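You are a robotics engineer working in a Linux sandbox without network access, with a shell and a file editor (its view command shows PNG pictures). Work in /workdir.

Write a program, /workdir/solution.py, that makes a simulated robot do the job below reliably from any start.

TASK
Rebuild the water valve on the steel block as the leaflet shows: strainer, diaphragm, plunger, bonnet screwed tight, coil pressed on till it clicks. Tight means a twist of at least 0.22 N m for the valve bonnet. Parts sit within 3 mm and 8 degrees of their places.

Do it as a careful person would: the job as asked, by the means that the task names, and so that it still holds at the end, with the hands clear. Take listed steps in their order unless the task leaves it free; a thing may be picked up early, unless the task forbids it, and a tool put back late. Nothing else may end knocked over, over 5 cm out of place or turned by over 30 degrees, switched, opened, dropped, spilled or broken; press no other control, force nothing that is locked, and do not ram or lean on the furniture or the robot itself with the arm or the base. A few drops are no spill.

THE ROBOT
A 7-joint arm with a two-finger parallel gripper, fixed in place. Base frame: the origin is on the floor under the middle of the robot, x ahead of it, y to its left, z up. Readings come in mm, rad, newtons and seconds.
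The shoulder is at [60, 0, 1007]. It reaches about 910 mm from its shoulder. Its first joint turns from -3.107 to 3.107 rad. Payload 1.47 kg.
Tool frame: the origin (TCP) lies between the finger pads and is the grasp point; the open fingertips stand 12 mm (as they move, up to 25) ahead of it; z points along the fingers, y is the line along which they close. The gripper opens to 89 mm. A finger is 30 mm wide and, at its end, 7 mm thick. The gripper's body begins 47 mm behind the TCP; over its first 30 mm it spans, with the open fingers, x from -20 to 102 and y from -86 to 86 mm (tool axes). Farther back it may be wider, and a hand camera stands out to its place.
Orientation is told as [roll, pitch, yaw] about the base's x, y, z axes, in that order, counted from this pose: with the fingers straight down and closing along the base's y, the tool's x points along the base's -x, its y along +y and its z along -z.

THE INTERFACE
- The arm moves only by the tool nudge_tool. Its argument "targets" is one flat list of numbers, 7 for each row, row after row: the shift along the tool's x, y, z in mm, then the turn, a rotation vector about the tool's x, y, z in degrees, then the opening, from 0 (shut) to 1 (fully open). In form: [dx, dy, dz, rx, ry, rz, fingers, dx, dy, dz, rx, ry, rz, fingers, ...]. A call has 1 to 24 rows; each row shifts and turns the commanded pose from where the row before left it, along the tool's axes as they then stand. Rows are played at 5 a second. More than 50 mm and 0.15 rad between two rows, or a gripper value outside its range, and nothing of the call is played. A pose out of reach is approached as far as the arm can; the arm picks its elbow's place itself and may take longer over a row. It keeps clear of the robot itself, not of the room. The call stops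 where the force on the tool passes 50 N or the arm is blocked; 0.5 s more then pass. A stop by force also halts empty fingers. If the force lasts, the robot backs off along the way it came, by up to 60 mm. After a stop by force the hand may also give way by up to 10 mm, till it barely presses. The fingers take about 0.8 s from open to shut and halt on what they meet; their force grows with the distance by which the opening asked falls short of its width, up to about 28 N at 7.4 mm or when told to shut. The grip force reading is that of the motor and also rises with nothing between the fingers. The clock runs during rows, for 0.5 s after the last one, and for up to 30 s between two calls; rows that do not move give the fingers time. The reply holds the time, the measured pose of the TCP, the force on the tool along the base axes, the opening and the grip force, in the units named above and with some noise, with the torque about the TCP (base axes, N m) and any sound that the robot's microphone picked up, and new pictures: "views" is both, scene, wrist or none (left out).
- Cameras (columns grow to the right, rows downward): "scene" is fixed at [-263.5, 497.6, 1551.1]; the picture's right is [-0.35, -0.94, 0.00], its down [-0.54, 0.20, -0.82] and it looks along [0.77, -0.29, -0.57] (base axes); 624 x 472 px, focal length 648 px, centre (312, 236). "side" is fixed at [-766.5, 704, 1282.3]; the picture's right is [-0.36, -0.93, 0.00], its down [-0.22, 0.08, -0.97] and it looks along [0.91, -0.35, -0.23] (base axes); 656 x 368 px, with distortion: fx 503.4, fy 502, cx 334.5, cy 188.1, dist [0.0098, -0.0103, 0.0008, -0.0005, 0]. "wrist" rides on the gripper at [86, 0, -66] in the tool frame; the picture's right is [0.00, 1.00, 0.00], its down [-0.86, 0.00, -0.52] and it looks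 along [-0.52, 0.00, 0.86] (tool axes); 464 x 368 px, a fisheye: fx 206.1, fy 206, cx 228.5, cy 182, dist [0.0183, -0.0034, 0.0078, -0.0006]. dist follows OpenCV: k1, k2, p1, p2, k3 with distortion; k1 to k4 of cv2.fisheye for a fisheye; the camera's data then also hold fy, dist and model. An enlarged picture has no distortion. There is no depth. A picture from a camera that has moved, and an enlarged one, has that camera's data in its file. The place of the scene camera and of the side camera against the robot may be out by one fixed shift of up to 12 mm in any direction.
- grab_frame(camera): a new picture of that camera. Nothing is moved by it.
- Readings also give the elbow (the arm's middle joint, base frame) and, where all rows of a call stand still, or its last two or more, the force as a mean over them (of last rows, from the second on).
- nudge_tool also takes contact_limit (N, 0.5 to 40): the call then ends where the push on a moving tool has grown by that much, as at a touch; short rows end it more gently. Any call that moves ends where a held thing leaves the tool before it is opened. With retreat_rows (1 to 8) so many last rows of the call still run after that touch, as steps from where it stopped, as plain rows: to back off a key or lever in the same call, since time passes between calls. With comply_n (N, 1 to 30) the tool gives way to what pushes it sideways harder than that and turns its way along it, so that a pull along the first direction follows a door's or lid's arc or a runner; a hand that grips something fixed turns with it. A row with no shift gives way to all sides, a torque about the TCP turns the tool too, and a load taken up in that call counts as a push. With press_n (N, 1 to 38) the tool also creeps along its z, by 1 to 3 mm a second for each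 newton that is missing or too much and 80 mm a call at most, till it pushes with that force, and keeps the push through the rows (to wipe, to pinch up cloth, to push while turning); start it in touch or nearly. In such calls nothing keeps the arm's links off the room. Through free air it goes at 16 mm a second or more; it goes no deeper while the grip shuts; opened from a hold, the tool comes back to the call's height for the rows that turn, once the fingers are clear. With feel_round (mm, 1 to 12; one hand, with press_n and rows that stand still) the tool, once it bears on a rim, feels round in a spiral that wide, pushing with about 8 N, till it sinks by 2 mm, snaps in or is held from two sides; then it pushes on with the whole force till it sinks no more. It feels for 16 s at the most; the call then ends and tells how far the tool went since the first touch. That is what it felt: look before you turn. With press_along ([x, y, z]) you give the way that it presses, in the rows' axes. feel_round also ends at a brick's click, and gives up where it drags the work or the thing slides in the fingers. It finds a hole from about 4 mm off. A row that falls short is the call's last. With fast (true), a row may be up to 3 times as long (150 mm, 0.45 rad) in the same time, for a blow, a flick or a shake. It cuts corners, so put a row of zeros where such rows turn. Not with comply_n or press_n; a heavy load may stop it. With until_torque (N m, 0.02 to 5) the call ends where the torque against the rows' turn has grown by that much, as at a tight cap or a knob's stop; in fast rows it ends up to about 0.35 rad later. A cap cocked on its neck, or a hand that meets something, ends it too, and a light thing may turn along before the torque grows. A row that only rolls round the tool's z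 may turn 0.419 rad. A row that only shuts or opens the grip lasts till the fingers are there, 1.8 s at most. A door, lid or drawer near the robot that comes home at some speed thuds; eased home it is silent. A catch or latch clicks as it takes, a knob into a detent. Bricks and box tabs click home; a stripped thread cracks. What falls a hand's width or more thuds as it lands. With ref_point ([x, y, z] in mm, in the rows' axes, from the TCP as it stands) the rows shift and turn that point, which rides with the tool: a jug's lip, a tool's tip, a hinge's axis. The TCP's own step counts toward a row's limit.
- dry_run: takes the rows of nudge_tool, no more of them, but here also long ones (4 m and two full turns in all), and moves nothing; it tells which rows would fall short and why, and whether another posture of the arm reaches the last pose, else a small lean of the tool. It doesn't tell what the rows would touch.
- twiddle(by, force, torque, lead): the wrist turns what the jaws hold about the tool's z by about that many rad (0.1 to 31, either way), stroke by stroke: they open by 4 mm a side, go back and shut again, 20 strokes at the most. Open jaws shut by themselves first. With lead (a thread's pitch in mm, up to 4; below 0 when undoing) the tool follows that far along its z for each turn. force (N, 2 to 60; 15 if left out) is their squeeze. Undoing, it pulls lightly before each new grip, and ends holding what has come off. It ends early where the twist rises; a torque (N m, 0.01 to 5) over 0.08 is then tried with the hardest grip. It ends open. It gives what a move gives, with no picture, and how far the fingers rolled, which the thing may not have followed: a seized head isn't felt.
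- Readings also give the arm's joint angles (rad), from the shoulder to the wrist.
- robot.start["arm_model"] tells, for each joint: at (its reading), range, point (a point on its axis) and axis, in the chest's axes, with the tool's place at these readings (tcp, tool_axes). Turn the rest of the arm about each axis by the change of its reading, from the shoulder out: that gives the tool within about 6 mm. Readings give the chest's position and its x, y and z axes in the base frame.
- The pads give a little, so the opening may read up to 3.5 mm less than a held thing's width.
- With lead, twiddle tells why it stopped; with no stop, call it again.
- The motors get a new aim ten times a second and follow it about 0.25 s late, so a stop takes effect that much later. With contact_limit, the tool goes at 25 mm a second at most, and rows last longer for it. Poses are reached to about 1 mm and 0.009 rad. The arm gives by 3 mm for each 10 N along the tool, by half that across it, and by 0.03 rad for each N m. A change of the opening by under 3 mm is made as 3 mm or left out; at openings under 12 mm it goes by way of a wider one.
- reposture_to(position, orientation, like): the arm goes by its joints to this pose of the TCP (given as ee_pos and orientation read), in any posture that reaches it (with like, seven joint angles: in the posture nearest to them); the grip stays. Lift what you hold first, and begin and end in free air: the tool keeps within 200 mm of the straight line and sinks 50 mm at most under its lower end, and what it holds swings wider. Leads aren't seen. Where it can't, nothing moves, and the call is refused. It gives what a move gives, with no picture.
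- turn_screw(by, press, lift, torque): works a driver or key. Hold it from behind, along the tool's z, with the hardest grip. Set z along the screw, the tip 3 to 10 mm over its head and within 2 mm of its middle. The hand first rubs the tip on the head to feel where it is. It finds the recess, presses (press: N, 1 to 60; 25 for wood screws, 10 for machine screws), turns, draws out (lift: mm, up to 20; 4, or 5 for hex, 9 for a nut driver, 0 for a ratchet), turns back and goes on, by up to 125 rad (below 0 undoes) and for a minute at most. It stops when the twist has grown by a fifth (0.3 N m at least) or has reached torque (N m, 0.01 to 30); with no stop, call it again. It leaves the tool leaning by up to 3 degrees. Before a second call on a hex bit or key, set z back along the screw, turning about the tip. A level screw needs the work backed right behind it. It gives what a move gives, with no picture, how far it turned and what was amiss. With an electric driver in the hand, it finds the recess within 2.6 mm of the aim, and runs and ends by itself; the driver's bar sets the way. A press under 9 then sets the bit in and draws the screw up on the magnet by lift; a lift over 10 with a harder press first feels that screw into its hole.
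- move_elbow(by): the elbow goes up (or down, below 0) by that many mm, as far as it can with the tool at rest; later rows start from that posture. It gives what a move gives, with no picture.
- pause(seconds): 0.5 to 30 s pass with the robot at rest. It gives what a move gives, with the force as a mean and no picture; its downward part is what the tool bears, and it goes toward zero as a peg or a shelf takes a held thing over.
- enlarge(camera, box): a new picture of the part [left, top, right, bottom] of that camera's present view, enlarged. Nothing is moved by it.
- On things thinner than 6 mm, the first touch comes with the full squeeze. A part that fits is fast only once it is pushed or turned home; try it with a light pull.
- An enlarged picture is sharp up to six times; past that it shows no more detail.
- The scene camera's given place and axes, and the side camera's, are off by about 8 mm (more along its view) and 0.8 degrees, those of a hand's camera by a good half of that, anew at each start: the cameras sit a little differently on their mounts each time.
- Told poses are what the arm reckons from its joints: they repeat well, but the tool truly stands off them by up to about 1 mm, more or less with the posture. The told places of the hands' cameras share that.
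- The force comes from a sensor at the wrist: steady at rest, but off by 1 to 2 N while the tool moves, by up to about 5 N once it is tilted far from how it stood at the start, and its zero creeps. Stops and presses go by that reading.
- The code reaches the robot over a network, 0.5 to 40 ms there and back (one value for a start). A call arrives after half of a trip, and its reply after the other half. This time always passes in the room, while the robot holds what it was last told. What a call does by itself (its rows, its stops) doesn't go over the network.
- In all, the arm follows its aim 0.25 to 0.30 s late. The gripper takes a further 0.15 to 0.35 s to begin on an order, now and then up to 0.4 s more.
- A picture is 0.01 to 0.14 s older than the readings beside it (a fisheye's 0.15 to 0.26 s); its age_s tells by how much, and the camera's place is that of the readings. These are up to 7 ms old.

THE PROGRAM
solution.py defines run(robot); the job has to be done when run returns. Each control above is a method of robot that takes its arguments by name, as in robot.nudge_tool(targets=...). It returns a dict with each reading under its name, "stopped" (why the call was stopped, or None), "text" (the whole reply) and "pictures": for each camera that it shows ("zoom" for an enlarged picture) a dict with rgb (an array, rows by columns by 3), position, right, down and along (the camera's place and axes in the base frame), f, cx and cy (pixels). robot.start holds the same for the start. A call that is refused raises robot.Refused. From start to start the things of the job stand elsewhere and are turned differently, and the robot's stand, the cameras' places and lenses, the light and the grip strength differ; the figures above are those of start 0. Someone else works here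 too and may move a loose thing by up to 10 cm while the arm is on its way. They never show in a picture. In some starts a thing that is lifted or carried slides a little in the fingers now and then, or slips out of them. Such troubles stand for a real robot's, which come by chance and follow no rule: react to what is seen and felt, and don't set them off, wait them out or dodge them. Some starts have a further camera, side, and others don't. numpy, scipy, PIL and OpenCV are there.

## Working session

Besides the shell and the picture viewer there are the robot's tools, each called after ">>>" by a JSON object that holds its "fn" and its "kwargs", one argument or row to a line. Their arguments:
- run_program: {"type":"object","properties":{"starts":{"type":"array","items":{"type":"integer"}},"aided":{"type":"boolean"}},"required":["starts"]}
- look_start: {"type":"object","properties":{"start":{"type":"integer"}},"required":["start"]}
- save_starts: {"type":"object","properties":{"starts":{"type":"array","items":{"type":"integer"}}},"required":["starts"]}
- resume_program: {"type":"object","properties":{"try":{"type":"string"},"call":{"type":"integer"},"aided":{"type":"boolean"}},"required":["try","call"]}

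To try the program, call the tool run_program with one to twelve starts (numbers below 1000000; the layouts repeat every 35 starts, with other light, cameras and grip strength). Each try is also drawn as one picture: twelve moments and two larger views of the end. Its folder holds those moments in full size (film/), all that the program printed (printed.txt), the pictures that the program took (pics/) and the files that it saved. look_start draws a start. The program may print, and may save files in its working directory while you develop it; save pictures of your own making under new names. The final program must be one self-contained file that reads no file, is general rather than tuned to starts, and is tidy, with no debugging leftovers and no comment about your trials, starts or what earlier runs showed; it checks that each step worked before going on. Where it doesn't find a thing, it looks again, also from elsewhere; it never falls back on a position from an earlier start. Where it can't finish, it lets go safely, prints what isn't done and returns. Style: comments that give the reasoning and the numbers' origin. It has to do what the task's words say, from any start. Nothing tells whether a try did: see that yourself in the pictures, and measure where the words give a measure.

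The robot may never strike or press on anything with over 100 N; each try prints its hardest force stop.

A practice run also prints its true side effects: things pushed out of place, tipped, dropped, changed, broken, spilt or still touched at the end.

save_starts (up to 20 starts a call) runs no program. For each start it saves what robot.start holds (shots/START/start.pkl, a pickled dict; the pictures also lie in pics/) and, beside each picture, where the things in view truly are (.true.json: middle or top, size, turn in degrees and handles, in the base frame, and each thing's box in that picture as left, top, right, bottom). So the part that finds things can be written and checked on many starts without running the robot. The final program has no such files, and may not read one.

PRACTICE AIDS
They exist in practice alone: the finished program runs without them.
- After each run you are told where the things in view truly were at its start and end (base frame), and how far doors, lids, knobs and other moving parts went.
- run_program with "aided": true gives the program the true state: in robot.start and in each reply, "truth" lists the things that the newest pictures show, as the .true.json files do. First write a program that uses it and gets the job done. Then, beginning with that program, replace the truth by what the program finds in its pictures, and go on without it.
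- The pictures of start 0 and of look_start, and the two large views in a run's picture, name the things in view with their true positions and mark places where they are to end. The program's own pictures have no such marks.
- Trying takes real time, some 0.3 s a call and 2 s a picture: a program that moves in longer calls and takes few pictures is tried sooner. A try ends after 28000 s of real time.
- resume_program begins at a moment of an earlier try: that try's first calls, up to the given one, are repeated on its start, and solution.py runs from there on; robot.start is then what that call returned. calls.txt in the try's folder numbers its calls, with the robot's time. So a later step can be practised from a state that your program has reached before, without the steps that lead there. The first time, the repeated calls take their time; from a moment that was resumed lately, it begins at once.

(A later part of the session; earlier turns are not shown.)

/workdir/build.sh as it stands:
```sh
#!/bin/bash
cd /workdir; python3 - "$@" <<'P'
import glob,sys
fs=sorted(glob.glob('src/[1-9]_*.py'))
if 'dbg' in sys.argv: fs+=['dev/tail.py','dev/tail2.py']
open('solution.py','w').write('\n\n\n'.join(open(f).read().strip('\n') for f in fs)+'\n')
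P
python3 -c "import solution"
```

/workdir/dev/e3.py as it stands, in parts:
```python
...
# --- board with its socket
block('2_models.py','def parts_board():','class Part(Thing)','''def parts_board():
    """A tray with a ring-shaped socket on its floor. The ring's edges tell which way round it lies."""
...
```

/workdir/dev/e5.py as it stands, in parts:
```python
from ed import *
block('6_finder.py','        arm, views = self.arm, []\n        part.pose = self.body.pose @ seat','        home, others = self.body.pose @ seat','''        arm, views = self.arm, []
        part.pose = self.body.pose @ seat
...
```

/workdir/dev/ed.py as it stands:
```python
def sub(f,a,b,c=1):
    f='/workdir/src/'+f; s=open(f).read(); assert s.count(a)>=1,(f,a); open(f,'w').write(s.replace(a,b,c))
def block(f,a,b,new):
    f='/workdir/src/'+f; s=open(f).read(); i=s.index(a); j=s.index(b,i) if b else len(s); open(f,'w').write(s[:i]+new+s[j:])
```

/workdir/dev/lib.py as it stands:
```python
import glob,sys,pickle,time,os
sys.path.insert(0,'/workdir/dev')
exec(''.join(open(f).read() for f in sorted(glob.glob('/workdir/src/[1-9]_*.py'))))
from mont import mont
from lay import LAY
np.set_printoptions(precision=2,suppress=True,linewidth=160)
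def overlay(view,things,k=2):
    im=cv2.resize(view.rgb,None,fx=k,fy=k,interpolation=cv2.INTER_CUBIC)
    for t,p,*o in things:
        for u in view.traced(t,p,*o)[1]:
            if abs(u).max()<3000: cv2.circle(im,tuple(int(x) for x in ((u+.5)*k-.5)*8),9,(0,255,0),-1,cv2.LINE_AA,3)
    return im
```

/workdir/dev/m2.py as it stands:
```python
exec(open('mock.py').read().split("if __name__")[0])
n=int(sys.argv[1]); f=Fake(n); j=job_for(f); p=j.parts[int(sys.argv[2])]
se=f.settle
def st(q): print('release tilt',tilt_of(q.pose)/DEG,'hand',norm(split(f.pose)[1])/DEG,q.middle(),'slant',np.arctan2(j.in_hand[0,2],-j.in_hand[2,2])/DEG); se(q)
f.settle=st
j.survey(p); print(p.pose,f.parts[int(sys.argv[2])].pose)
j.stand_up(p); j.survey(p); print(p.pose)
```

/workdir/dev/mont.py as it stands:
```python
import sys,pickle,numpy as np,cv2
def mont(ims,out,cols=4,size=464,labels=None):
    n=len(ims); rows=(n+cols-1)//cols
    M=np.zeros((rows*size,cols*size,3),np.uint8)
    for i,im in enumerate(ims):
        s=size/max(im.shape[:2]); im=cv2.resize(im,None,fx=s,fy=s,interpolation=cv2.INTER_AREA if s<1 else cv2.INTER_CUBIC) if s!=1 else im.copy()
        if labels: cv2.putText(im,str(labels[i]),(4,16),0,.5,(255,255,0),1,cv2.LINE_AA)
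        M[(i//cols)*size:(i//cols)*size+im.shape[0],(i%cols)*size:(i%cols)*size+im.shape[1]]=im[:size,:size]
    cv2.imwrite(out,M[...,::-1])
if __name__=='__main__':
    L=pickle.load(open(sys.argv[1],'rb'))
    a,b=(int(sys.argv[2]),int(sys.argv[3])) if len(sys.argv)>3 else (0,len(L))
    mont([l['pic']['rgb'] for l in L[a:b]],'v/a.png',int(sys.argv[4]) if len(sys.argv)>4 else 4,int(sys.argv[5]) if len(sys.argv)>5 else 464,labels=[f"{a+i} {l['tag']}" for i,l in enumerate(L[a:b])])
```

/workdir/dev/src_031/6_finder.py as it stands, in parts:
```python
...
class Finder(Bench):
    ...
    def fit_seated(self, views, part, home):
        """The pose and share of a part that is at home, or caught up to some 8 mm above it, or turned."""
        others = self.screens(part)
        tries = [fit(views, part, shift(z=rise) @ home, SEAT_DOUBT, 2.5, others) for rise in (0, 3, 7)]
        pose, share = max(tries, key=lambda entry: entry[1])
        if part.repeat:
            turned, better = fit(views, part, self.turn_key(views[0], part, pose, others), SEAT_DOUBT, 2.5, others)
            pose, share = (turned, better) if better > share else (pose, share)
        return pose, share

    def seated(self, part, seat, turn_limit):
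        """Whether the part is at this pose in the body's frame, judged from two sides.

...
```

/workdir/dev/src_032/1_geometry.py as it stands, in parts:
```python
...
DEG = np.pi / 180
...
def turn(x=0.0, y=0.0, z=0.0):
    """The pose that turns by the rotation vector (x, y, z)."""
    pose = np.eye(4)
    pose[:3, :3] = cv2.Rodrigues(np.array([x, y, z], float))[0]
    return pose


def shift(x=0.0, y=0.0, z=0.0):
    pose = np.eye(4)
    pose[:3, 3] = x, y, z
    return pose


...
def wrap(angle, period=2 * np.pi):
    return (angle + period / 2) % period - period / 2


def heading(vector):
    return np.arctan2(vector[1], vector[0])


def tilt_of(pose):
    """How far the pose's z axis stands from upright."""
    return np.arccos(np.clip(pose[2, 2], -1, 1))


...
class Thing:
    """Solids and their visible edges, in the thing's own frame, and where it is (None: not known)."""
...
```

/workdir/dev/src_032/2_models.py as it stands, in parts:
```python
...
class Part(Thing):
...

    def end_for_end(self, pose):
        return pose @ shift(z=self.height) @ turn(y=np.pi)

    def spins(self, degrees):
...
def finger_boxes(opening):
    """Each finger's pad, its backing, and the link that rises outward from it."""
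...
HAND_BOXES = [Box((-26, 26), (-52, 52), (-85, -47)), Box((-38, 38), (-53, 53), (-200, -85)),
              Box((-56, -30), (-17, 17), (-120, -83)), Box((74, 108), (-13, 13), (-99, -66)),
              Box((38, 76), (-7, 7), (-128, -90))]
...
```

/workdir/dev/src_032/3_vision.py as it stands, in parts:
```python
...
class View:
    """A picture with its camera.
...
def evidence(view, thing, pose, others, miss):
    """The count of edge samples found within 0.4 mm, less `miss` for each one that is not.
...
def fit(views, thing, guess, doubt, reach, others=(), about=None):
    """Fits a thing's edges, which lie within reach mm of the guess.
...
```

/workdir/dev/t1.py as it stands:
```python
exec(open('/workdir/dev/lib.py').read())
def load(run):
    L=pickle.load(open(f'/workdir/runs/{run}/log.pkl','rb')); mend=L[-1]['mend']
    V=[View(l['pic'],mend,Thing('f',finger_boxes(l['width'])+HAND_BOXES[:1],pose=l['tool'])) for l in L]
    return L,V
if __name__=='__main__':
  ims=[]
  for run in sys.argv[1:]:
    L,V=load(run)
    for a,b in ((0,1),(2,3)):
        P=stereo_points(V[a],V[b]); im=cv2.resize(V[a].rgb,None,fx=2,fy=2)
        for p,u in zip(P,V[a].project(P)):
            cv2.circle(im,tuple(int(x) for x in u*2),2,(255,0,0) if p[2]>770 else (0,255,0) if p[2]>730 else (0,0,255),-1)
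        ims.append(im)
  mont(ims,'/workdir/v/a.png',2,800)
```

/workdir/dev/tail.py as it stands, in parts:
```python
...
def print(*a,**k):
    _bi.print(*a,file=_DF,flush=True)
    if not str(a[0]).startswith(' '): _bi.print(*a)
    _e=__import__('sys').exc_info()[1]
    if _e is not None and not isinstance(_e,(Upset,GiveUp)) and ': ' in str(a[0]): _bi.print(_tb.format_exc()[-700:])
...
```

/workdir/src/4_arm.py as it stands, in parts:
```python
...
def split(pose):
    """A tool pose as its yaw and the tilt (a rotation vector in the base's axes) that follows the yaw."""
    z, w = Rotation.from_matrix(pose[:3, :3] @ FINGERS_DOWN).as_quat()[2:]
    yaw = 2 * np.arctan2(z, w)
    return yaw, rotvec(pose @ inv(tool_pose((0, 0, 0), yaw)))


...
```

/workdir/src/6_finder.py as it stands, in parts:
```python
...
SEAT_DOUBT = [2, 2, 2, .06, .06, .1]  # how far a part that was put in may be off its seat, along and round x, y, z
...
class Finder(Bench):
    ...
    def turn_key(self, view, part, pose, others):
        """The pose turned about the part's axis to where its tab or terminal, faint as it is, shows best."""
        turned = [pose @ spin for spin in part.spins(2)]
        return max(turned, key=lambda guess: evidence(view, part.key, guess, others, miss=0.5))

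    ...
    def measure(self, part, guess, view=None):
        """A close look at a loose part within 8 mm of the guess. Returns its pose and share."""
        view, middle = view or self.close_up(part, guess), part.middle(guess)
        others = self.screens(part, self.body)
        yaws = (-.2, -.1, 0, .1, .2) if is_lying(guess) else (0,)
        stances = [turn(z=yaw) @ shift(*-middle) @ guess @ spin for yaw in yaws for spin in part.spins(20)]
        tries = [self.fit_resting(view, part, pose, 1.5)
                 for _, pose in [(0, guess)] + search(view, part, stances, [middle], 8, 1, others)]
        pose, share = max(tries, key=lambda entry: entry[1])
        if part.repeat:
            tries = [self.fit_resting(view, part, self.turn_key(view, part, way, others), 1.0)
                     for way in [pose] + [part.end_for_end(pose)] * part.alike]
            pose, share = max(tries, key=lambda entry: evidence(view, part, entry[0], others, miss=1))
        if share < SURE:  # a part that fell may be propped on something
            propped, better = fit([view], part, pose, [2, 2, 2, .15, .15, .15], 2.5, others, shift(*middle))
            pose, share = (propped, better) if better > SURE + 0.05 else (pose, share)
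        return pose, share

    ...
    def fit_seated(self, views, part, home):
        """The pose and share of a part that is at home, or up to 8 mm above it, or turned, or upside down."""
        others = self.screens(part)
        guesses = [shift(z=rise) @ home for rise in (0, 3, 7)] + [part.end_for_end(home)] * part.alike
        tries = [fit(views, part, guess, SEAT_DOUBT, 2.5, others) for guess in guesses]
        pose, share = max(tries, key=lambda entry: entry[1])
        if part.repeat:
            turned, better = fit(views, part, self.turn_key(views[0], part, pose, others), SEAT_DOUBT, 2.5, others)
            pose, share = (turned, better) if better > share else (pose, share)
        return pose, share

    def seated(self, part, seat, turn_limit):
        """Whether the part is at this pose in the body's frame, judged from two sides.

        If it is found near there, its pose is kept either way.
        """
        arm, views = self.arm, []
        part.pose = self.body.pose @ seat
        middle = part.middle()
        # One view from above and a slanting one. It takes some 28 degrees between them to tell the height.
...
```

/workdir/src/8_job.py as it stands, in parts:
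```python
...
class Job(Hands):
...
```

```bash
cd /workdir && grep -n -E "coil|HOOK|hook" runs/032_start4/dbg.txt | cut -c1-230 | tail -42; cat dev/hook_topple.py
```

```text
6:  [59s pic 15 cpu 0.6] measure coil 0.80 err [ 1.3  -0.36 -0.34] y175.4/176.0 t0.2/0
7:  [59s pic 15 cpu 1.0] hunt coil err [ 1.3  -0.36 -0.34] y175.4/176.0 t0.2/0
163:  [596s pic 122 cpu 0.2] survey coil 
165:  [603s pic 123 cpu 0.6] measure coil 0.74 err [ 0.91 -0.31  0.01] y175.6/176.0 t0.3/0
166:  [603s pic 125 cpu 0.7] measure coil 0.70 err [ 0.9  -0.3  -0.07] y175.5/176.0 t0.3/0
167:  [611s pic 126 cpu 0.7] measure coil 0.88 err [ 1.05 -0.4  -0.25] y175.4/176.0 t0.2/0
168:    stance coil 0.86 rise 0.2 lean 0.0 err [ 1.01 -0.3  -0.1 ] y175.4/176.0 t0.2/0
169:  [618s pic 126 cpu 2.3] take coil w32.1 tilt 0 q7 -0.66
173:TOPPLED coil 2 TRUE [427.0, 304.0, 772.0] y-180.0 t0 pic 128
174:  [648s pic 130 cpu 0.7] measure coil 0.86 err [ 0.76 -0.32 -0.39] y179.7/-180.0 t0.2/0
175:  [648s pic 130 cpu 1.1] hunt coil err [ 0.76 -0.32 -0.39] y179.7/-180.0 t0.2/0
176:  [648s pic 130 cpu 1.5] survey coil 
177:  [651s pic 131 cpu 0.1] survey coil 
178:  [662s pic 132 cpu 0.7] measure coil 0.55 err [ 0.55  0.37 -0.43] y179.9/-180.0 t3.0/0
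179:  [662s pic 134 cpu 0.7] measure coil 0.81 err [ 0.46 -0.19 -0.04] y179.9/-180.0 t0.1/0
180:  [671s pic 135 cpu 0.7] measure coil 0.90 err [ 0.6   0.21 -0.36] y179.9/-180.0 t0.2/0
181:    stance coil 0.94 rise 0.1 lean 0.1 err [ 0.58  0.12 -0.3 ] y179.9/-180.0 t0.2/0
182:fit the coil: the coil or its neighbour has moved
184:  [680s pic 137 cpu 0.8] measure coil 0.79 err [ 1.15 -0.12 -0.38] y179.8/-180.0 t0.1/0
185:  [680s pic 137 cpu 1.0] survey coil 
186:  [687s pic 138 cpu 0.7] measure coil 0.91 err [ 0.43 -0.01 -0.15] y179.9/-180.0 t0.4/0
187:  [694s pic 140 cpu 0.7] measure coil 0.82 err [ 0.74  0.04 -0.56] y179.9/-180.0 t0.4/0
188:    stance coil 0.93 rise -0.0 lean 0.2 err [ 0.62  0.04 -0.56] y179.8/-180.0 t0.6/0
189:  [700s pic 140 cpu 1.6] take coil w32.1 tilt 0 q7 2.35
190:  [700s pic 140 cpu 1.9] fetch coil 
196:  [716s pic 143 cpu 0.9] insert coil tilt 0 q7 1.76
199:  [720s pic 147 cpu 0.9] seated coil False [0.67, 0.67, 0.68, 0.73, 0.72] [ 0.18 -0.02 28.66] y-169.9 t179.6 err [0.73 0.85 0.18] y25.5/-154.0 t179.6/0
200:fit the coil: the coil does not sit right
204:  [729s pic 151 cpu 0.9] seated coil False [0.66, 0.81, 0.73, 0.7, 0.82] [-0.27 -0.21  0.09] y10.1 t0.5 err [ 1.07  0.97 -0.38] y-154.6/-154.0 t0.5/0
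205:  [734s pic 152 cpu 0.7] measure coil 0.80 err [0.76 0.46 0.2 ] y-154.6/-154.0 t0.7/0
206:  [740s pic 154 cpu 0.7] measure coil 0.76 err [ 0.82  0.48 -0.47] y-154.4/-154.0 t0.1/0
207:    stance coil 0.84 rise 0.1 lean 0.1 err [ 0.82  0.4  -0.33] y-154.5/-154.0 t0.1/0
208:  [747s pic 154 cpu 1.7] take coil w32.1 tilt 0 q7 1.62
209:  [747s pic 154 cpu 2.0] fetch coil 
213:  [758s pic 157 cpu 0.8] insert coil tilt 0 q7 1.78
216:  [761s pic 161 cpu 0.8] seated coil True [0.83, 0.83, 0.68, 0.72, 0.83] [-0.27 -0.11  0.35] y0.3 t0.4 err [ 0.42  0.71 -0.14] y-164.4/-164.0 t0.4/0
221:  [775s pic 162 cpu 0.1] press_home coil 
228:  [791s pic 170 cpu 0.8] seated coil True [0.93, 0.93, 0.52, 0.71, 0.93] [-0.02 -0.36 -1.09] y0.5 t0.3 err [ 0.07  0.72 -0.87] y-164.3/-164.0 t0.3/0

_inst=Job.install; _once=set()
def _lay(self,part,case):
    self.survey(part)
    if not stands(part): return
    grips=[(p,w) for p,w in self.top_grips(part) if part.name!='diaphragm' or (inv(p)@part.pose)[0,2]<-.35]
    if part.name=='coil': grips=[(p,w) for p,w in grips if ((inv(p)@part.pose)[0,1]>0)==(case==1)]
    if self.grab(part,grips):
        self.see_in_hand()
        self.handy=lambda p:False; g=self.ground; self.ground=lambda p:g(p)+(12 if part.name!='coil' else 0)
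        try: self.put_down([pose_of((0,0,0),FINGERS_DOWN)@turn(y=a*DEG) for a in (62,56,50)],self.free_spots())
        finally: del self.handy,self.ground
        self.stand_clear(); at=part.middle(); self.arm.zoom(at,60)
        print('TOPPLED',part.name,case,_tr(part.name),'pic',len(_LOG))
        part.pose=None; self.lost_at=at
        if part.name=='coil' and case==2:
            self.survey(part); part.alike=False; part.pose=part.end_for_end(part.pose)
            try:
                if is_lying(part.pose) and self.grab(part,self.side_grips(part)):
                    self.put_down(self.upright_holds(), self.free_spots(self.taken_from))
                    self.stand_clear(); self.arm.zoom(part.middle(),60); print('FLIPPED',_tr(part.name))
            finally: part.alike=True
def _topple(self,part):
    if part.name in _TOPPLE and part.name not in _once:
        _once.add(part.name); _lay(self,part,int(abs(self.robot.start['ee_pos'][0])*10+.5)%3)
    _inst(self,part)
Job.install=_topple
_TOPPLE='diaphragm','plunger','coil'
```

```bash
cd /workdir && sed -n 186,213p runs/032_start4/dbg.txt | cut -c1-260; cd dev; cat pm.py; python3 pm.py 032_start4 140 147 4
```

```text
  [687s pic 138 cpu 0.7] measure coil 0.91 err [ 0.43 -0.01 -0.15] y179.9/-180.0 t0.4/0
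  [694s pic 140 cpu 0.7] measure coil 0.82 err [ 0.74  0.04 -0.56] y179.9/-180.0 t0.4/0
    stance coil 0.93 rise -0.0 lean 0.2 err [ 0.62  0.04 -0.56] y179.8/-180.0 t0.6/0
  [700s pic 140 cpu 1.6] take coil w32.1 tilt 0 q7 2.35
  [700s pic 140 cpu 1.9] fetch coil 
  [700s pic 141 cpu 0.3] see_in_hand [0.84, 0.83, 0.83] w32.1 in_hand [-0.19 -0.41 33.73] sl0.7 seat [ 209.71 -100.32  -41.45] err [ 0.51  0.28 -0.95] y179.9/-180.0 t0.3/0 TH[ 3.27  0.21 18.82]
      move: gap [0.08 0.91 1.91] [-0.16  0.26  0.16] q [ 0.29  0.72  0.21  1.22 -0.16  1.24  1.81] dq [-0.01  0.    0.02  0.   -0.02  0.    0.01]
  [707s pic 142 cpu 0.3] see_in_hand [0.5, 0.49, 0.5] w31.6 in_hand [ 0.37 -0.31 34.11] sl0.4 seat [-0.55 -0.03 39.47] err [-0.39  0.29 -0.02] y-166.7/-157.0 t0.4/3 TH[ 3.85 -0.43 20.11]
  [707s pic 143 cpu 0.1] track_body 0.81 [675.88 271.44 749.72] y-164.6 t0.0
      [713] nudge_tool stopped: stopped in row 22: the force on the tool changed by as much as was ask F=[-0.8, 0.2, 1.0] T=[-0.05, -0.05, 0.0]
  [716s pic 143 cpu 0.9] insert coil tilt 0 q7 1.76
  [718s pic 144 cpu 0.0] track_body 0.80 [676.14 271.58 749.72] y-164.7 t0.0
  [720s pic 146 cpu 0.1] track_body 0.86 [675.83 271.83 749.72] y-164.7 t0.0
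  [720s pic 147 cpu 0.9] seated coil False [0.67, 0.67, 0.68, 0.73, 0.72] [ 0.18 -0.02 28.66] y-169.9 t179.6 err [0.73 0.85 0.18] y25.5/-154.0 t179.6/0
fit the coil: the coil does not sit right
  [725s pic 147 cpu 0.0] recover 
  [727s pic 148 cpu 0.1] track_body 0.82 [675.71 271.31 749.72] y-164.6 t0.0
  [729s pic 150 cpu 0.0] track_body 0.77 [676.   271.7  749.72] y-164.7 t0.0
  [729s pic 151 cpu 0.9] seated coil False [0.66, 0.81, 0.73, 0.7, 0.82] [-0.27 -0.21  0.09] y10.1 t0.5 err [ 1.07  0.97 -0.38] y-154.6/-154.0 t0.5/0
  [734s pic 152 cpu 0.7] measure coil 0.80 err [0.76 0.46 0.2 ] y-154.6/-154.0 t0.7/0
  [740s pic 154 cpu 0.7] measure coil 0.76 err [ 0.82  0.48 -0.47] y-154.4/-154.0 t0.1/0
    stance coil 0.84 rise 0.1 lean 0.1 err [ 0.82  0.4  -0.33] y-154.5/-154.0 t0.1/0
  [747s pic 154 cpu 1.7] take coil w32.1 tilt 0 q7 1.62
  [747s pic 154 cpu 2.0] fetch coil 
  [747s pic 155 cpu 0.3] see_in_hand [0.67, 0.72, 0.75] w32.1 in_hand [-0.31 -0.25 32.96] sl0.1 seat [ 0.16 -0.64 39.62] err [ 0.62  0.22 -0.87] y-154.5/-154.0 t0.4/0 TH[ 2.65  0.49 18.1 ]
  [749s pic 156 cpu 0.3] see_in_hand [0.77, 0.77, 0.77] w32.1 in_hand [-0.3  -0.06 33.31] sl0.2 seat [ 0.42 -0.01 38.27] err [ 0.07  0.38 -1.22] y-164.8/-164.0 t0.2/0 TH[ 3.11  0.19 18.11]
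  [749s pic 157 cpu 0.1] track_body 0.80 [675.86 271.57 749.72] y-164.7 t0.0
  [758s pic 157 cpu 0.8] insert coil tilt 0 q7 1.78
import cv2,sys,glob,os
from mont import mont
fs=sorted(glob.glob(f'/workdir/runs/{sys.argv[1]}/pics/*_zoom.png'))[int(sys.argv[2]):int(sys.argv[3])]
c=int(sys.argv[4]) if len(sys.argv)>4 else 6
mont([cv2.imread(f)[...,::-1] for f in fs],sys.argv[5] if len(sys.argv)>5 else '/workdir/v/a.png',c,1500//c,labels=[f'{int(sys.argv[2])+i}:'+os.path.basename(f)[:3] for i,f in enumerate(fs)])
```

```bash
cd /workdir/dev && python3 - <<'E'
from ed import *
block('6_finder.py','        guesses = [shift(z=rise) @ home for rise','    def seated','''        tries = [fit(views, part, shift(z=rise) @ home, SEAT_DOUBT, 2.5, others) for rise in (0, 3, 7)]
        best = max(tries, key=lambda entry: entry[1])
        if not part.repeat:
            return best
        guesses = [self.turn_key(views[0], part, way, others) for way in part.ways_up(best[0])]
        tries = [best] + [fit(views, part, guess, SEAT_DOUBT, 2.5, others) for guess in guesses]
        return max(tries, key=lambda entry: sum(evidence(view, part, entry[0], others, miss=1) for view in views))

''')
sub('6_finder.py','''                     for way in [pose] + [part.end_for_end(pose)] * part.alike]''','''                     for way in part.ways_up(pose)]''')
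sub('2_models.py','''    def end_for_end(self, pose):
        return pose @ shift(z=self.height) @ turn(y=np.pi)
''','''    def ways_up(self, pose):
        """The pose, and the same turned end for end if the part could be mistaken for that."""
        return [pose] + [pose @ shift(z=self.height) @ turn(y=np.pi)] * self.alike
''')
E
sed -i 's/part.alike=False; part.pose=part.end_for_end(part.pose)/part.pose=part.ways_up(part.pose)[1]; part.alike=False/' hook_topple.py; grep -n end_for_end *.py ../src/*.py | grep -v sol_
cat > t47.py <<'E'
from t1 import *
class R: start=pickle.load(open('/workdir/shots/0/start.pkl','rb'))
j=Job(R); P={p.name:p for p in j.parts}; P['valve body']=j.body
flat=lambda p:shift(*p[:2,3],0)@turn(z=heading(p[:3,0]))
for run in sys.argv[1:]:
    run=os.path.basename(run)
    if not os.path.exists(f'/workdir/runs/{run}/log.pkl'): continue
    L,V=load(run); out=[]
    for i,l in enumerate(L):
        f=l['fits'][:1]
        if f and f[0]['name'] in('coil','strainer') and list(f[0]['doubt'])==SEAT_DOUBT and L[i-3]['fits'] and L[i-1]['fits']:
            f=f[0]; part=P[f['name']]; others=[]
            for n,p in f['others']: P[n].pose=p; others.append(P[n])
            j.screens=lambda *a:others
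            V[i-2].told=flat(L[i-1]['fits'][-1]['pose'])@inv(flat(L[i-3]['fits'][-1]['pose']))@V[i-2].told
            pose,share=j.fit_seated([V[i-2],V[i]],part,f['guess']); t=l['truth'][part.name]; off=inv(f['guess'])@pose
            e=wrap(heading(pose[:3,0])-t['yaw']*DEG,part.repeat)/DEG
            out.append(f"{part.name[0]} {share:.2f} e{e:.1f} t{tilt_of(pose)/DEG:.0f}"+(' !!!' if abs(e)>2 or tilt_of(pose)>.06 else ''))
    print(run,' | '.join(out),flush=True)
E
export OMP_NUM_THREADS=1; (python3 t47.py ../runs/026_* ../runs/030_* > /tmp/a.txt 2>&1 & python3 t47.py ../runs/032_* ../runs/027_* > /tmp/b.txt 2>&1; wait); cat /tmp/a.txt /tmp/b.txt
```

```text
t39.py:15:    for gg in g,c.end_for_end(g):
t40.py:16:    elif (g[2,2]>0)!=(t['tilt']<90): g=c.end_for_end(g)
t40.py:18:    for w in g,c.end_for_end(g):
026_start11 s 0.93 e0.4 t0 | c 0.82 e1.2 t1 | c 0.94 e0.7 t0 | s 0.93 e0.7 t1 | c 0.95 e0.4 t0
026_start12 s 0.94 e-0.9 t0 | c 0.95 e-0.1 t1 | s 0.85 e0.8 t1 | c 0.85 e-0.6 t0
026_start13 s 0.95 e-0.4 t1 | c 0.95 e-0.2 t0 | s 0.93 e-0.6 t1 | c 0.92 e0.2 t0
026_start14 s 0.93 e0.4 t0 | c 0.89 e-0.4 t0 | s 0.90 e0.1 t0 | c 0.93 e-0.2 t0
026_start15 s 0.93 e-0.9 t0 | c 0.91 e-0.2 t1 | s 0.88 e-0.4 t0 | c 0.90 e-0.2 t1
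026_start16 s 0.94 e0.4 t1 | c 0.97 e-0.1 t0 | s 0.88 e-0.4 t0 | c 0.85 e179.1 t180 !!!
026_start17 s 0.93 e0.4 t0 | c 0.90 e0.1 t0 | s 0.95 e0.2 t1 | c 0.84 e-0.1 t0
026_start4 s 0.91 e0.3 t0 | c 0.85 e0.1 t1 | s 0.93 e-0.5 t0 | c 0.85 e0.1 t1
030_start103 s 0.81 e0.0 t2 | s 0.93 e0.7 t0 | s 0.76 e-0.3 t2 | c 0.88 e0.5 t0 | c 0.87 e0.6 t0 | c 0.91 e0.9 t1 | s 0.88 e0.9 t0 | c 0.85 e1.2 t0
030_start30 s 0.93 e-0.0 t1 | s 0.92 e0.8 t0 | s 0.93 e-0.3 t1 | c 0.75 e0.0 t1 | c 0.92 e-0.4 t0 | c 0.82 e0.9 t1 | s 0.91 e0.5 t0 | c 0.94 e-0.3 t0
030_start38 s 0.90 e0.5 t1 | s 0.85 e0.2 t0 | s 0.83 e0.9 t1 | c 0.79 e0.2 t1 | s 0.89 e-0.8 t1 | c 0.93 e-0.4 t0
030_start41 s 0.92 e-0.0 t1 | s 0.92 e1.3 t0 | s 0.89 e-0.0 t0 | c 0.90 e0.8 t180 !!!
030_start44 s 0.93 e-1.1 t1 | s 0.89 e0.2 t0 | s 0.91 e0.6 t0 | c 0.91 e-0.0 t0 | c 0.89 e-0.0 t0 | c 0.89 e-0.1 t0 | s 0.94 e-0.5 t1 | c 0.88 e-0.2 t0
030_start69 s 0.92 e0.1 t0 | s 0.89 e0.1 t1 | s 0.82 e-0.1 t1 | c 0.93 e-0.4 t0 | s 0.93 e-0.2 t1 | c 0.92 e-0.1 t0
032_start10 s 0.88 e-0.8 t0 | c 0.90 e0.3 t1 | s 0.94 e-0.2 t0 | c 0.86 e0.5 t1bash:  9763 Killed                     python3 t47.py ../runs/032_* ../runs/027_* > /tmp/b.txt 2>&1
```

```bash
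cd /workdir && diff -r dev/src_032 src | head -150; free -m | head -2; grep -E "seated coil" runs/026_start16/dbg.txt runs/030_start41/dbg.txt | cut -c1-220
```

```text
diff -r dev/src_032/2_models.py src/2_models.py
64,65c64,66
<     def end_for_end(self, pose):
<         return pose @ shift(z=self.height) @ turn(y=np.pi)
---
>     def ways_up(self, pose):
>         """The pose, and the same turned end for end if the part could be mistaken for that."""
>         return [pose] + [pose @ shift(z=self.height) @ turn(y=np.pi)] * self.alike
diff -r dev/src_032/4_arm.py src/4_arm.py
2a3,5
> LINK_RADIUS = 65.0  # the links show up to 50 mm in the fixed cameras' pictures; the rest is margin
> 
> 
24a28,37
>     @staticmethod
>     def skeleton(tool, points, axes):
>         """Points of the elbow, forearm and wrist such that every link stays within LINK_RADIUS of one.
> 
>         The forearm runs along joint 5's axis, and at its end bends aside to reach round joint 6.
>         """
>         forearm = points[5] - np.outer(np.arange(0, 340, 55), axes[4])
>         wrist = carry(tool, np.outer([-170, -225, -280], UP))
>         return np.vstack([points[3], forearm, wrist, forearm[:2] + 45 * axes[5], forearm[:2] - 45 * axes[5]])
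> 
26c39
<         """The angles and joint places that give this pose with the least change, or None.
---
>         """The angles and the skeleton that give this pose with the least change, or None.
35c48,49
<                 return (angles, points) if norm(points[5] - points[1]) < self.span - 3 else None
---
>                 bent = norm(points[5] - points[1]) < self.span - 3
>                 return (angles, self.skeleton(tool, points, axes)) if bent else None
135a150,153
> 
>     def got_to(self, poses):
>         """Which pose of a turn the tool has come to."""
>         return np.argmin([norm(rotvec(inv(pose) @ self.tool)) for pose in poses])
diff -r dev/src_032/5_bench.py src/5_bench.py
7a8,12
> def asides(lean):
>     """The ways in which a hand may lean: away from the robot, or 1 rad to either side of that."""
>     return (0, 1, -1) if lean else (0,)
> 
> 
41,44c46,47
<     def links_clear(self, places):
<         """Forearm and wrist are 70 mm thick at most, counted from the line through their joints."""
<         forearm = places[3] + np.linspace(0, 1, 8)[:, None] * (places[5] - places[3])
<         return self.distance(forearm).min() > 70 and self.distance(places[6:]).min() > 50
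---
>     def links_clear(self, skeleton):
>         return self.distance(skeleton).min() > LINK_RADIUS
137a141,144
>     def visit(self, viewpoints):
>         """Goes to the first of the poses that has a clear way to it and, being only for a look, room to spare."""
>         return any(self.clearance([pose], self.arm.width)[0] > 15 and self.travel(pose) for pose in viewpoints)
> 
139,141c146,147
<         """Goes to a viewpoint. Returns False, unmoved, if there is no clear way."""
<         asides = (0, 1, -1) if lean else (0,)
<         return any(self.travel(self.viewpoint(point, distance, roll, lean, aside)) for aside in asides)
---
>         """Returns False, unmoved, if there is no clear way to such a viewpoint."""
>         return self.visit(self.viewpoint(point, distance, roll, lean, aside) for aside in asides(lean))
diff -r dev/src_032/6_finder.py src/6_finder.py
56c56
<                      for way in [pose] + [part.end_for_end(pose)] * part.alike]
---
>                      for way in part.ways_up(pose)]
231,237c231,237
<         guesses = [shift(z=rise) @ home for rise in (0, 3, 7)] + [part.end_for_end(home)] * part.alike
<         tries = [fit(views, part, guess, SEAT_DOUBT, 2.5, others) for guess in guesses]
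<         pose, share = max(tries, key=lambda entry: entry[1])
<         if part.repeat:
<             turned, better = fit(views, part, self.turn_key(views[0], part, pose, others), SEAT_DOUBT, 2.5, others)
<             pose, share = (turned, better) if better > share else (pose, share)
<         return pose, share
---
>         tries = [fit(views, part, shift(z=rise) @ home, SEAT_DOUBT, 2.5, others) for rise in (0, 3, 7)]
>         best = max(tries, key=lambda entry: entry[1])
>         if not part.repeat:
>             return best
>         guesses = [self.turn_key(views[0], part, way, others) for way in part.ways_up(best[0])]
>         tries = [best] + [fit(views, part, guess, SEAT_DOUBT, 2.5, others) for guess in guesses]
>         return max(tries, key=lambda entry: sum(evidence(view, part, entry[0], others, miss=1) for view in views))
250c250
<                      for roll in self.rolls() for aside in ((0, 1, -1) if lean else (0,))]
---
>                      for roll, aside in product(self.rolls(), asides(lean))]
254c254
<             if not any(self.travel(pose) for pose in poses):
---
>             if not self.visit(poses):
diff -r dev/src_032/8_job.py src/8_job.py
109,116c109,117
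<     def bears_twist(self, bonnet, zero):
<         """Winds the wrist up a degree at a time till the twist stands above TWIST for two readings at rest."""
<         axis, borne = bonnet.pose[:3, 3], 0
<         for _ in range(9):
<             self.arm.play([shift(*axis) @ turn(z=0 if borne else -DEG) @ shift(*-axis) @ self.arm.aim])
<             borne = borne + 1 if self.arm.torque[2] - zero > TWIST else 0
<             if borne == 2:
<                 return True
---
>     def bears_twist(self, poses, zero):
>         """Winds the wrist on pose by pose till the twist stands above TWIST, and still does after a rest."""
>         arm = self.arm
>         for pose in poses:
>             arm.play([pose])
>             if arm.torque[2] - zero > TWIST:
>                 arm.play([pose] * 2)
>                 if arm.torque[2] - zero > TWIST:
>                     return True
138a140
>         stopped = None
142,143c144,145
<             brisk = free > 0.4
<             angles = np.arange(0, min(room, free), STRIDE) if brisk else np.arange(0, min(room, 2.5), 0.04)
---
>             brisk = free > 0.4 and not (stopped and height < TIGHT_AT + 1.5)
>             angles = np.arange(0, min(room, free), STRIDE) if brisk else np.arange(0, min(room, 2.5), 0.03)
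150,151c152,154
<             bore_it = stopped and height < TIGHT_AT + 1.5 and self.bears_twist(bonnet, zero)
<             done = np.argmin([norm(rotvec(inv(pose) @ arm.tool)) for pose in poses])
---
>             # From the first resistance to tight it takes up to 70 degrees; half of that is tried in one grip.
>             bore_it = stopped and not brisk and self.bears_twist(poses[arm.got_to(poses) + 1:][:20], zero)
>             done = arm.got_to(poses)
159c162
<             if bore_it and stood and height < TIGHT_AT + 1:
---
>             if bore_it and stood and height < TIGHT_AT + 1.5:
               total        used        free      shared  buff/cache   available
Mem:            3984         257        3818          13          65        3727
runs/026_start16/dbg.txt:  [508s pic 109 cpu 1.3] seated coil True [0.91, 0.93, 0.93] [ 0.37 -0.25 -0.2 ] y-0.1 t0.1 err [-0.04 -0.41 -1.08] y77.8/78.0 t0.1/0
runs/026_start16/dbg.txt:  [541s pic 118 cpu 1.4] seated coil True [0.86, 0.87, 0.86] [ 0.2  -0.11 -0.36] y-0.3 t0.1 err [-0.56 -0.71 -0.55] y77.6/78.0 t0.1/0
runs/030_start41/dbg.txt:  [648s pic 156 cpu 0.7] seated coil True [0.76, 0.77, 0.58, 0.76] [-0.07 -0.16 -0.72] y0.2 t0.3 err [-0.12  0.21 -0.11] y167.0/-14.0 t0.3/180
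```

```bash
cd /workdir/dev && cat > t48.py <<'E'
from t1 import *
import gc
class R: start=pickle.load(open('/workdir/shots/0/start.pkl','rb'))
j=Job(R); P={p.name:p for p in j.parts}; P['valve body']=j.body
flat=lambda p:shift(*p[:2,3],0)@turn(z=heading(p[:3,0]))
cases=[]
for run in sorted(glob.glob('/workdir/runs/0[23][0-9]_*/log.pkl')):
    if run.split('/')[3]<'026': continue
    L=pickle.load(open(run,'rb'))
    for i,l in enumerate(L):
        f=l['fits'][:1]
        if f and f[0]['name'] in('coil','strainer') and list(f[0]['doubt'])==SEAT_DOUBT and L[i-3]['fits'] and L[i-1]['fits']:
            cases.append(dict(run=run.split('/')[3],i=i,f=f[0],ls=[{k:L[n][k] for k in('pic','mend','width','tool')} for n in (i-2,i)],truth=l['truth'][f[0]['name']],
               d=flat(L[i-1]['fits'][-1]['pose'])@inv(flat(L[i-3]['fits'][-1]['pose']))))
    del L; gc.collect()
pickle.dump(cases,open('/tmp/seated.pkl','wb')); print(len(cases))
E
python3 t48.py; cat > t49.py <<'E'
from t1 import *
class R: start=pickle.load(open('/workdir/shots/0/start.pkl','rb'))
j=Job(R); P={p.name:p for p in j.parts}; P['valve body']=j.body
def setup(c):
    V=[View(l['pic'],l['mend'],Thing('f',finger_boxes(l['width'])+HAND_BOXES[:1],pose=l['tool'])) for l in c['ls']]; V[0].told=c['d']@V[0].told
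    others=[]
    for n,p in c['f']['others']: P[n].pose=p; others.append(P[n])
    j.screens=lambda *a:others
    return V,P[c['f']['name']],others,c['f']['guess']
C=pickle.load(open('/tmp/seated.pkl','rb'))
if __name__=='__main__':
  for c in C:
    if c['f']['name']!='coil': continue
    V,part,others,home=setup(c)
    best=max([fit(V,part,shift(z=r)@home,SEAT_DOUBT,2.5,others) for r in (0,3,7)],key=lambda e:e[1])
    T=[best]+[fit(V,part,j.turn_key(V[0],part,w,others),SEAT_DOUBT,2.5,others) for w in part.ways_up(best[0])]
    E=[[evidence(v,part,t[0],others,1) for v in V] for t in T]; up=max(sum(E[0]),sum(E[1]))
    print(c['run'][:3],c['run'][9:],c['i'],'tilt',c['truth']['tilt'],'sh',np.array([t[1] for t in T]),'ev',E[1],E[2],'margin',up-sum(E[2]))
E
python3 t49.py | sort -t'n' -k1,1 | awk '{print $NF, $0}' | sort -n | cut -d' ' -f2- | head -30
```

```text
186
030 41 155 tilt 180 sh [0.74 0.74 0.9 ] ev [157, 79] [218, 205] margin -185
027 28 111 tilt 0 sh [0.76 0.77 0.77] ev [186, 93] [191, 104] margin -16
026 16 117 tilt 0 sh [0.9  0.89 0.85] ev [202, 146] [189, 174] margin -11
026 15 112 tilt 0 sh [0.9  0.89 0.84] ev [186, 175] [181, 175] margin 7
026 17 117 tilt 0 sh [0.85 0.84 0.78] ev [167, 166] [178, 148] margin 7
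030 30 113 tilt 0 sh [0.71 0.75 0.65] ev [175, 76] [163, 81] margin 7
032 10 163 tilt 0 sh [0.86 0.85 0.73] ev [156, 158] [156, 150] margin 8
032 3 169 tilt 0 sh [0.93 0.93 0.81] ev [193, 169] [157, 193] margin 12
027 28 120 tilt 0 sh [0.87 0.87 0.77] ev [148, 158] [162, 130] margin 16
030 38 180 tilt 0 sh [0.93 0.92 0.84] ev [194, 186] [181, 183] margin 17
027 29 123 tilt 0 sh [0.92 0.91 0.81] ev [204, 148] [181, 159] margin 20
032 4 150 tilt 0 sh [0.81 0.82 0.76] ev [157, 150] [163, 123] margin 21
026 13 118 tilt 0 sh [0.92 0.92 0.82] ev [199, 168] [178, 164] margin 25
026 4 108 tilt 0 sh [0.86 0.85 0.79] ev [180, 163] [162, 154] margin 27
026 14 106 tilt 0 sh [0.89 0.89 0.82] ev [201, 171] [188, 153] margin 31
026 17 107 tilt 0 sh [0.91 0.9  0.82] ev [184, 182] [184, 150] margin 32
026 12 131 tilt 0 sh [0.85 0.83 0.74] ev [197, 130] [145, 153] margin 35
027 31 106 tilt 0 sh [0.85 0.83 0.76] ev [157, 154] [156, 120] margin 37
027 27 118 tilt 0 sh [0.93 0.93 0.83] ev [182, 195] [181, 159] margin 38
032 10 154 tilt 0 sh [0.9  0.87 0.78] ev [176, 165] [186, 129] margin 38
032 13 180 tilt 0 sh [0.92 0.92 0.8 ] ev [197, 159] [159, 159] margin 38
026 15 103 tilt 0 sh [0.92 0.91 0.8 ] ev [184, 173] [169, 148] margin 40
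032 4 169 tilt 0 sh [0.93 0.93 0.75] ev [178, 192] [168, 153] margin 49
032 5 186 tilt 0 sh [0.88 0.86 0.74] ev [163, 148] [153, 109] margin 49
026 4 99 tilt 0 sh [0.86 0.85 0.75] ev [162, 173] [148, 137] margin 50
027 23 108 tilt 0 sh [0.91 0.91 0.79] ev [181, 170] [167, 134] margin 50
032 3 160 tilt 0 sh [0.74 0.72 0.6 ] ev [194, 92] [149, 100] margin 50
026 11 117 tilt 0 sh [0.82 0.82 0.73] ev [187, 142] [144, 134] margin 51
032 5 195 tilt 0 sh [0.92 0.92 0.75] ev [187, 164] [171, 130] margin 52
030 30 125 tilt 0 sh [0.83 0.82 0.7 ] ev [165, 151] [129, 134] margin 53
```

```bash
cd /workdir/dev && python3 - <<'E'
from ed import *
block('6_finder.py','        best = max(tries, key=lambda entry: entry[1])\n        if not part.repeat','    def seated','''        pose, share = max(tries, key=lambda entry: entry[1])
        if part.repeat:
            # It was the right way up when it was taken, so the other way must fit clearly better to count.
            for way, lead in zip(part.ways_up(pose), (0, 0.08)):
                turned, better = fit(views, part, self.turn_key(views[0], part, way, others), SEAT_DOUBT, 2.5, others)
                pose, share = (turned, better) if better > share + lead else (pose, share)
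        return pose, share

''')
E
cat > t50.py <<'E'
from t49 import *
n=0
for c in C:
    V,part,others,home=setup(c); pose,share=j.fit_seated(V,part,home); t=c['truth']
    e=wrap(heading(pose[:3,0])-t['yaw']*DEG,part.repeat)/DEG; n+=1
    if abs(e)>1.8 or abs(tilt_of(pose)/DEG-t['tilt'])>3 or share<.7: print(c['run'],c['i'],part.name,round(share,2),round(e,1),round(tilt_of(pose)/DEG),t['tilt'])
print(n)
E
python3 t50.py
```

```text
027_start21 103 strainer 0.92 2.0 1 0
186
```

```bash
cd /workdir && ./build.sh dbg && cd dev && cat /tmp/m2.py | head -20; cd .. && awk 'length>120' src/*.py; df -h /workdir | tail -1
```

```text
# smoke test of the debug build itself in the mock
src=open('/workdir/dev/mock.py').read().split("if __name__=='__main__':")[0]
exec(src)
import os; os.makedirs('/tmp/md',exist_ok=True); os.chdir('/tmp/md')
exec(open('/workdir/dev/tail.py').read()+'\n'+open('/workdir/dev/tail2.py').read())
exec(open('/workdir/solution.py').read().split('Job.bears_twist=_b')[1]); f=Fake(1); _T.update({n:dict(centre=[0,0,0],yaw=0,tilt=0) for n in 'strainer diaphragm plunger bonnet coil'.split()})
Bench.map_obstacles=lambda s,p:None
rb=Job.read_bonnet; Job.read_bonnet=lambda s,b:(rb(s,b)[0],0.)
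run(f)
/dev/vda        252G  8.9G   73G  11% /
```

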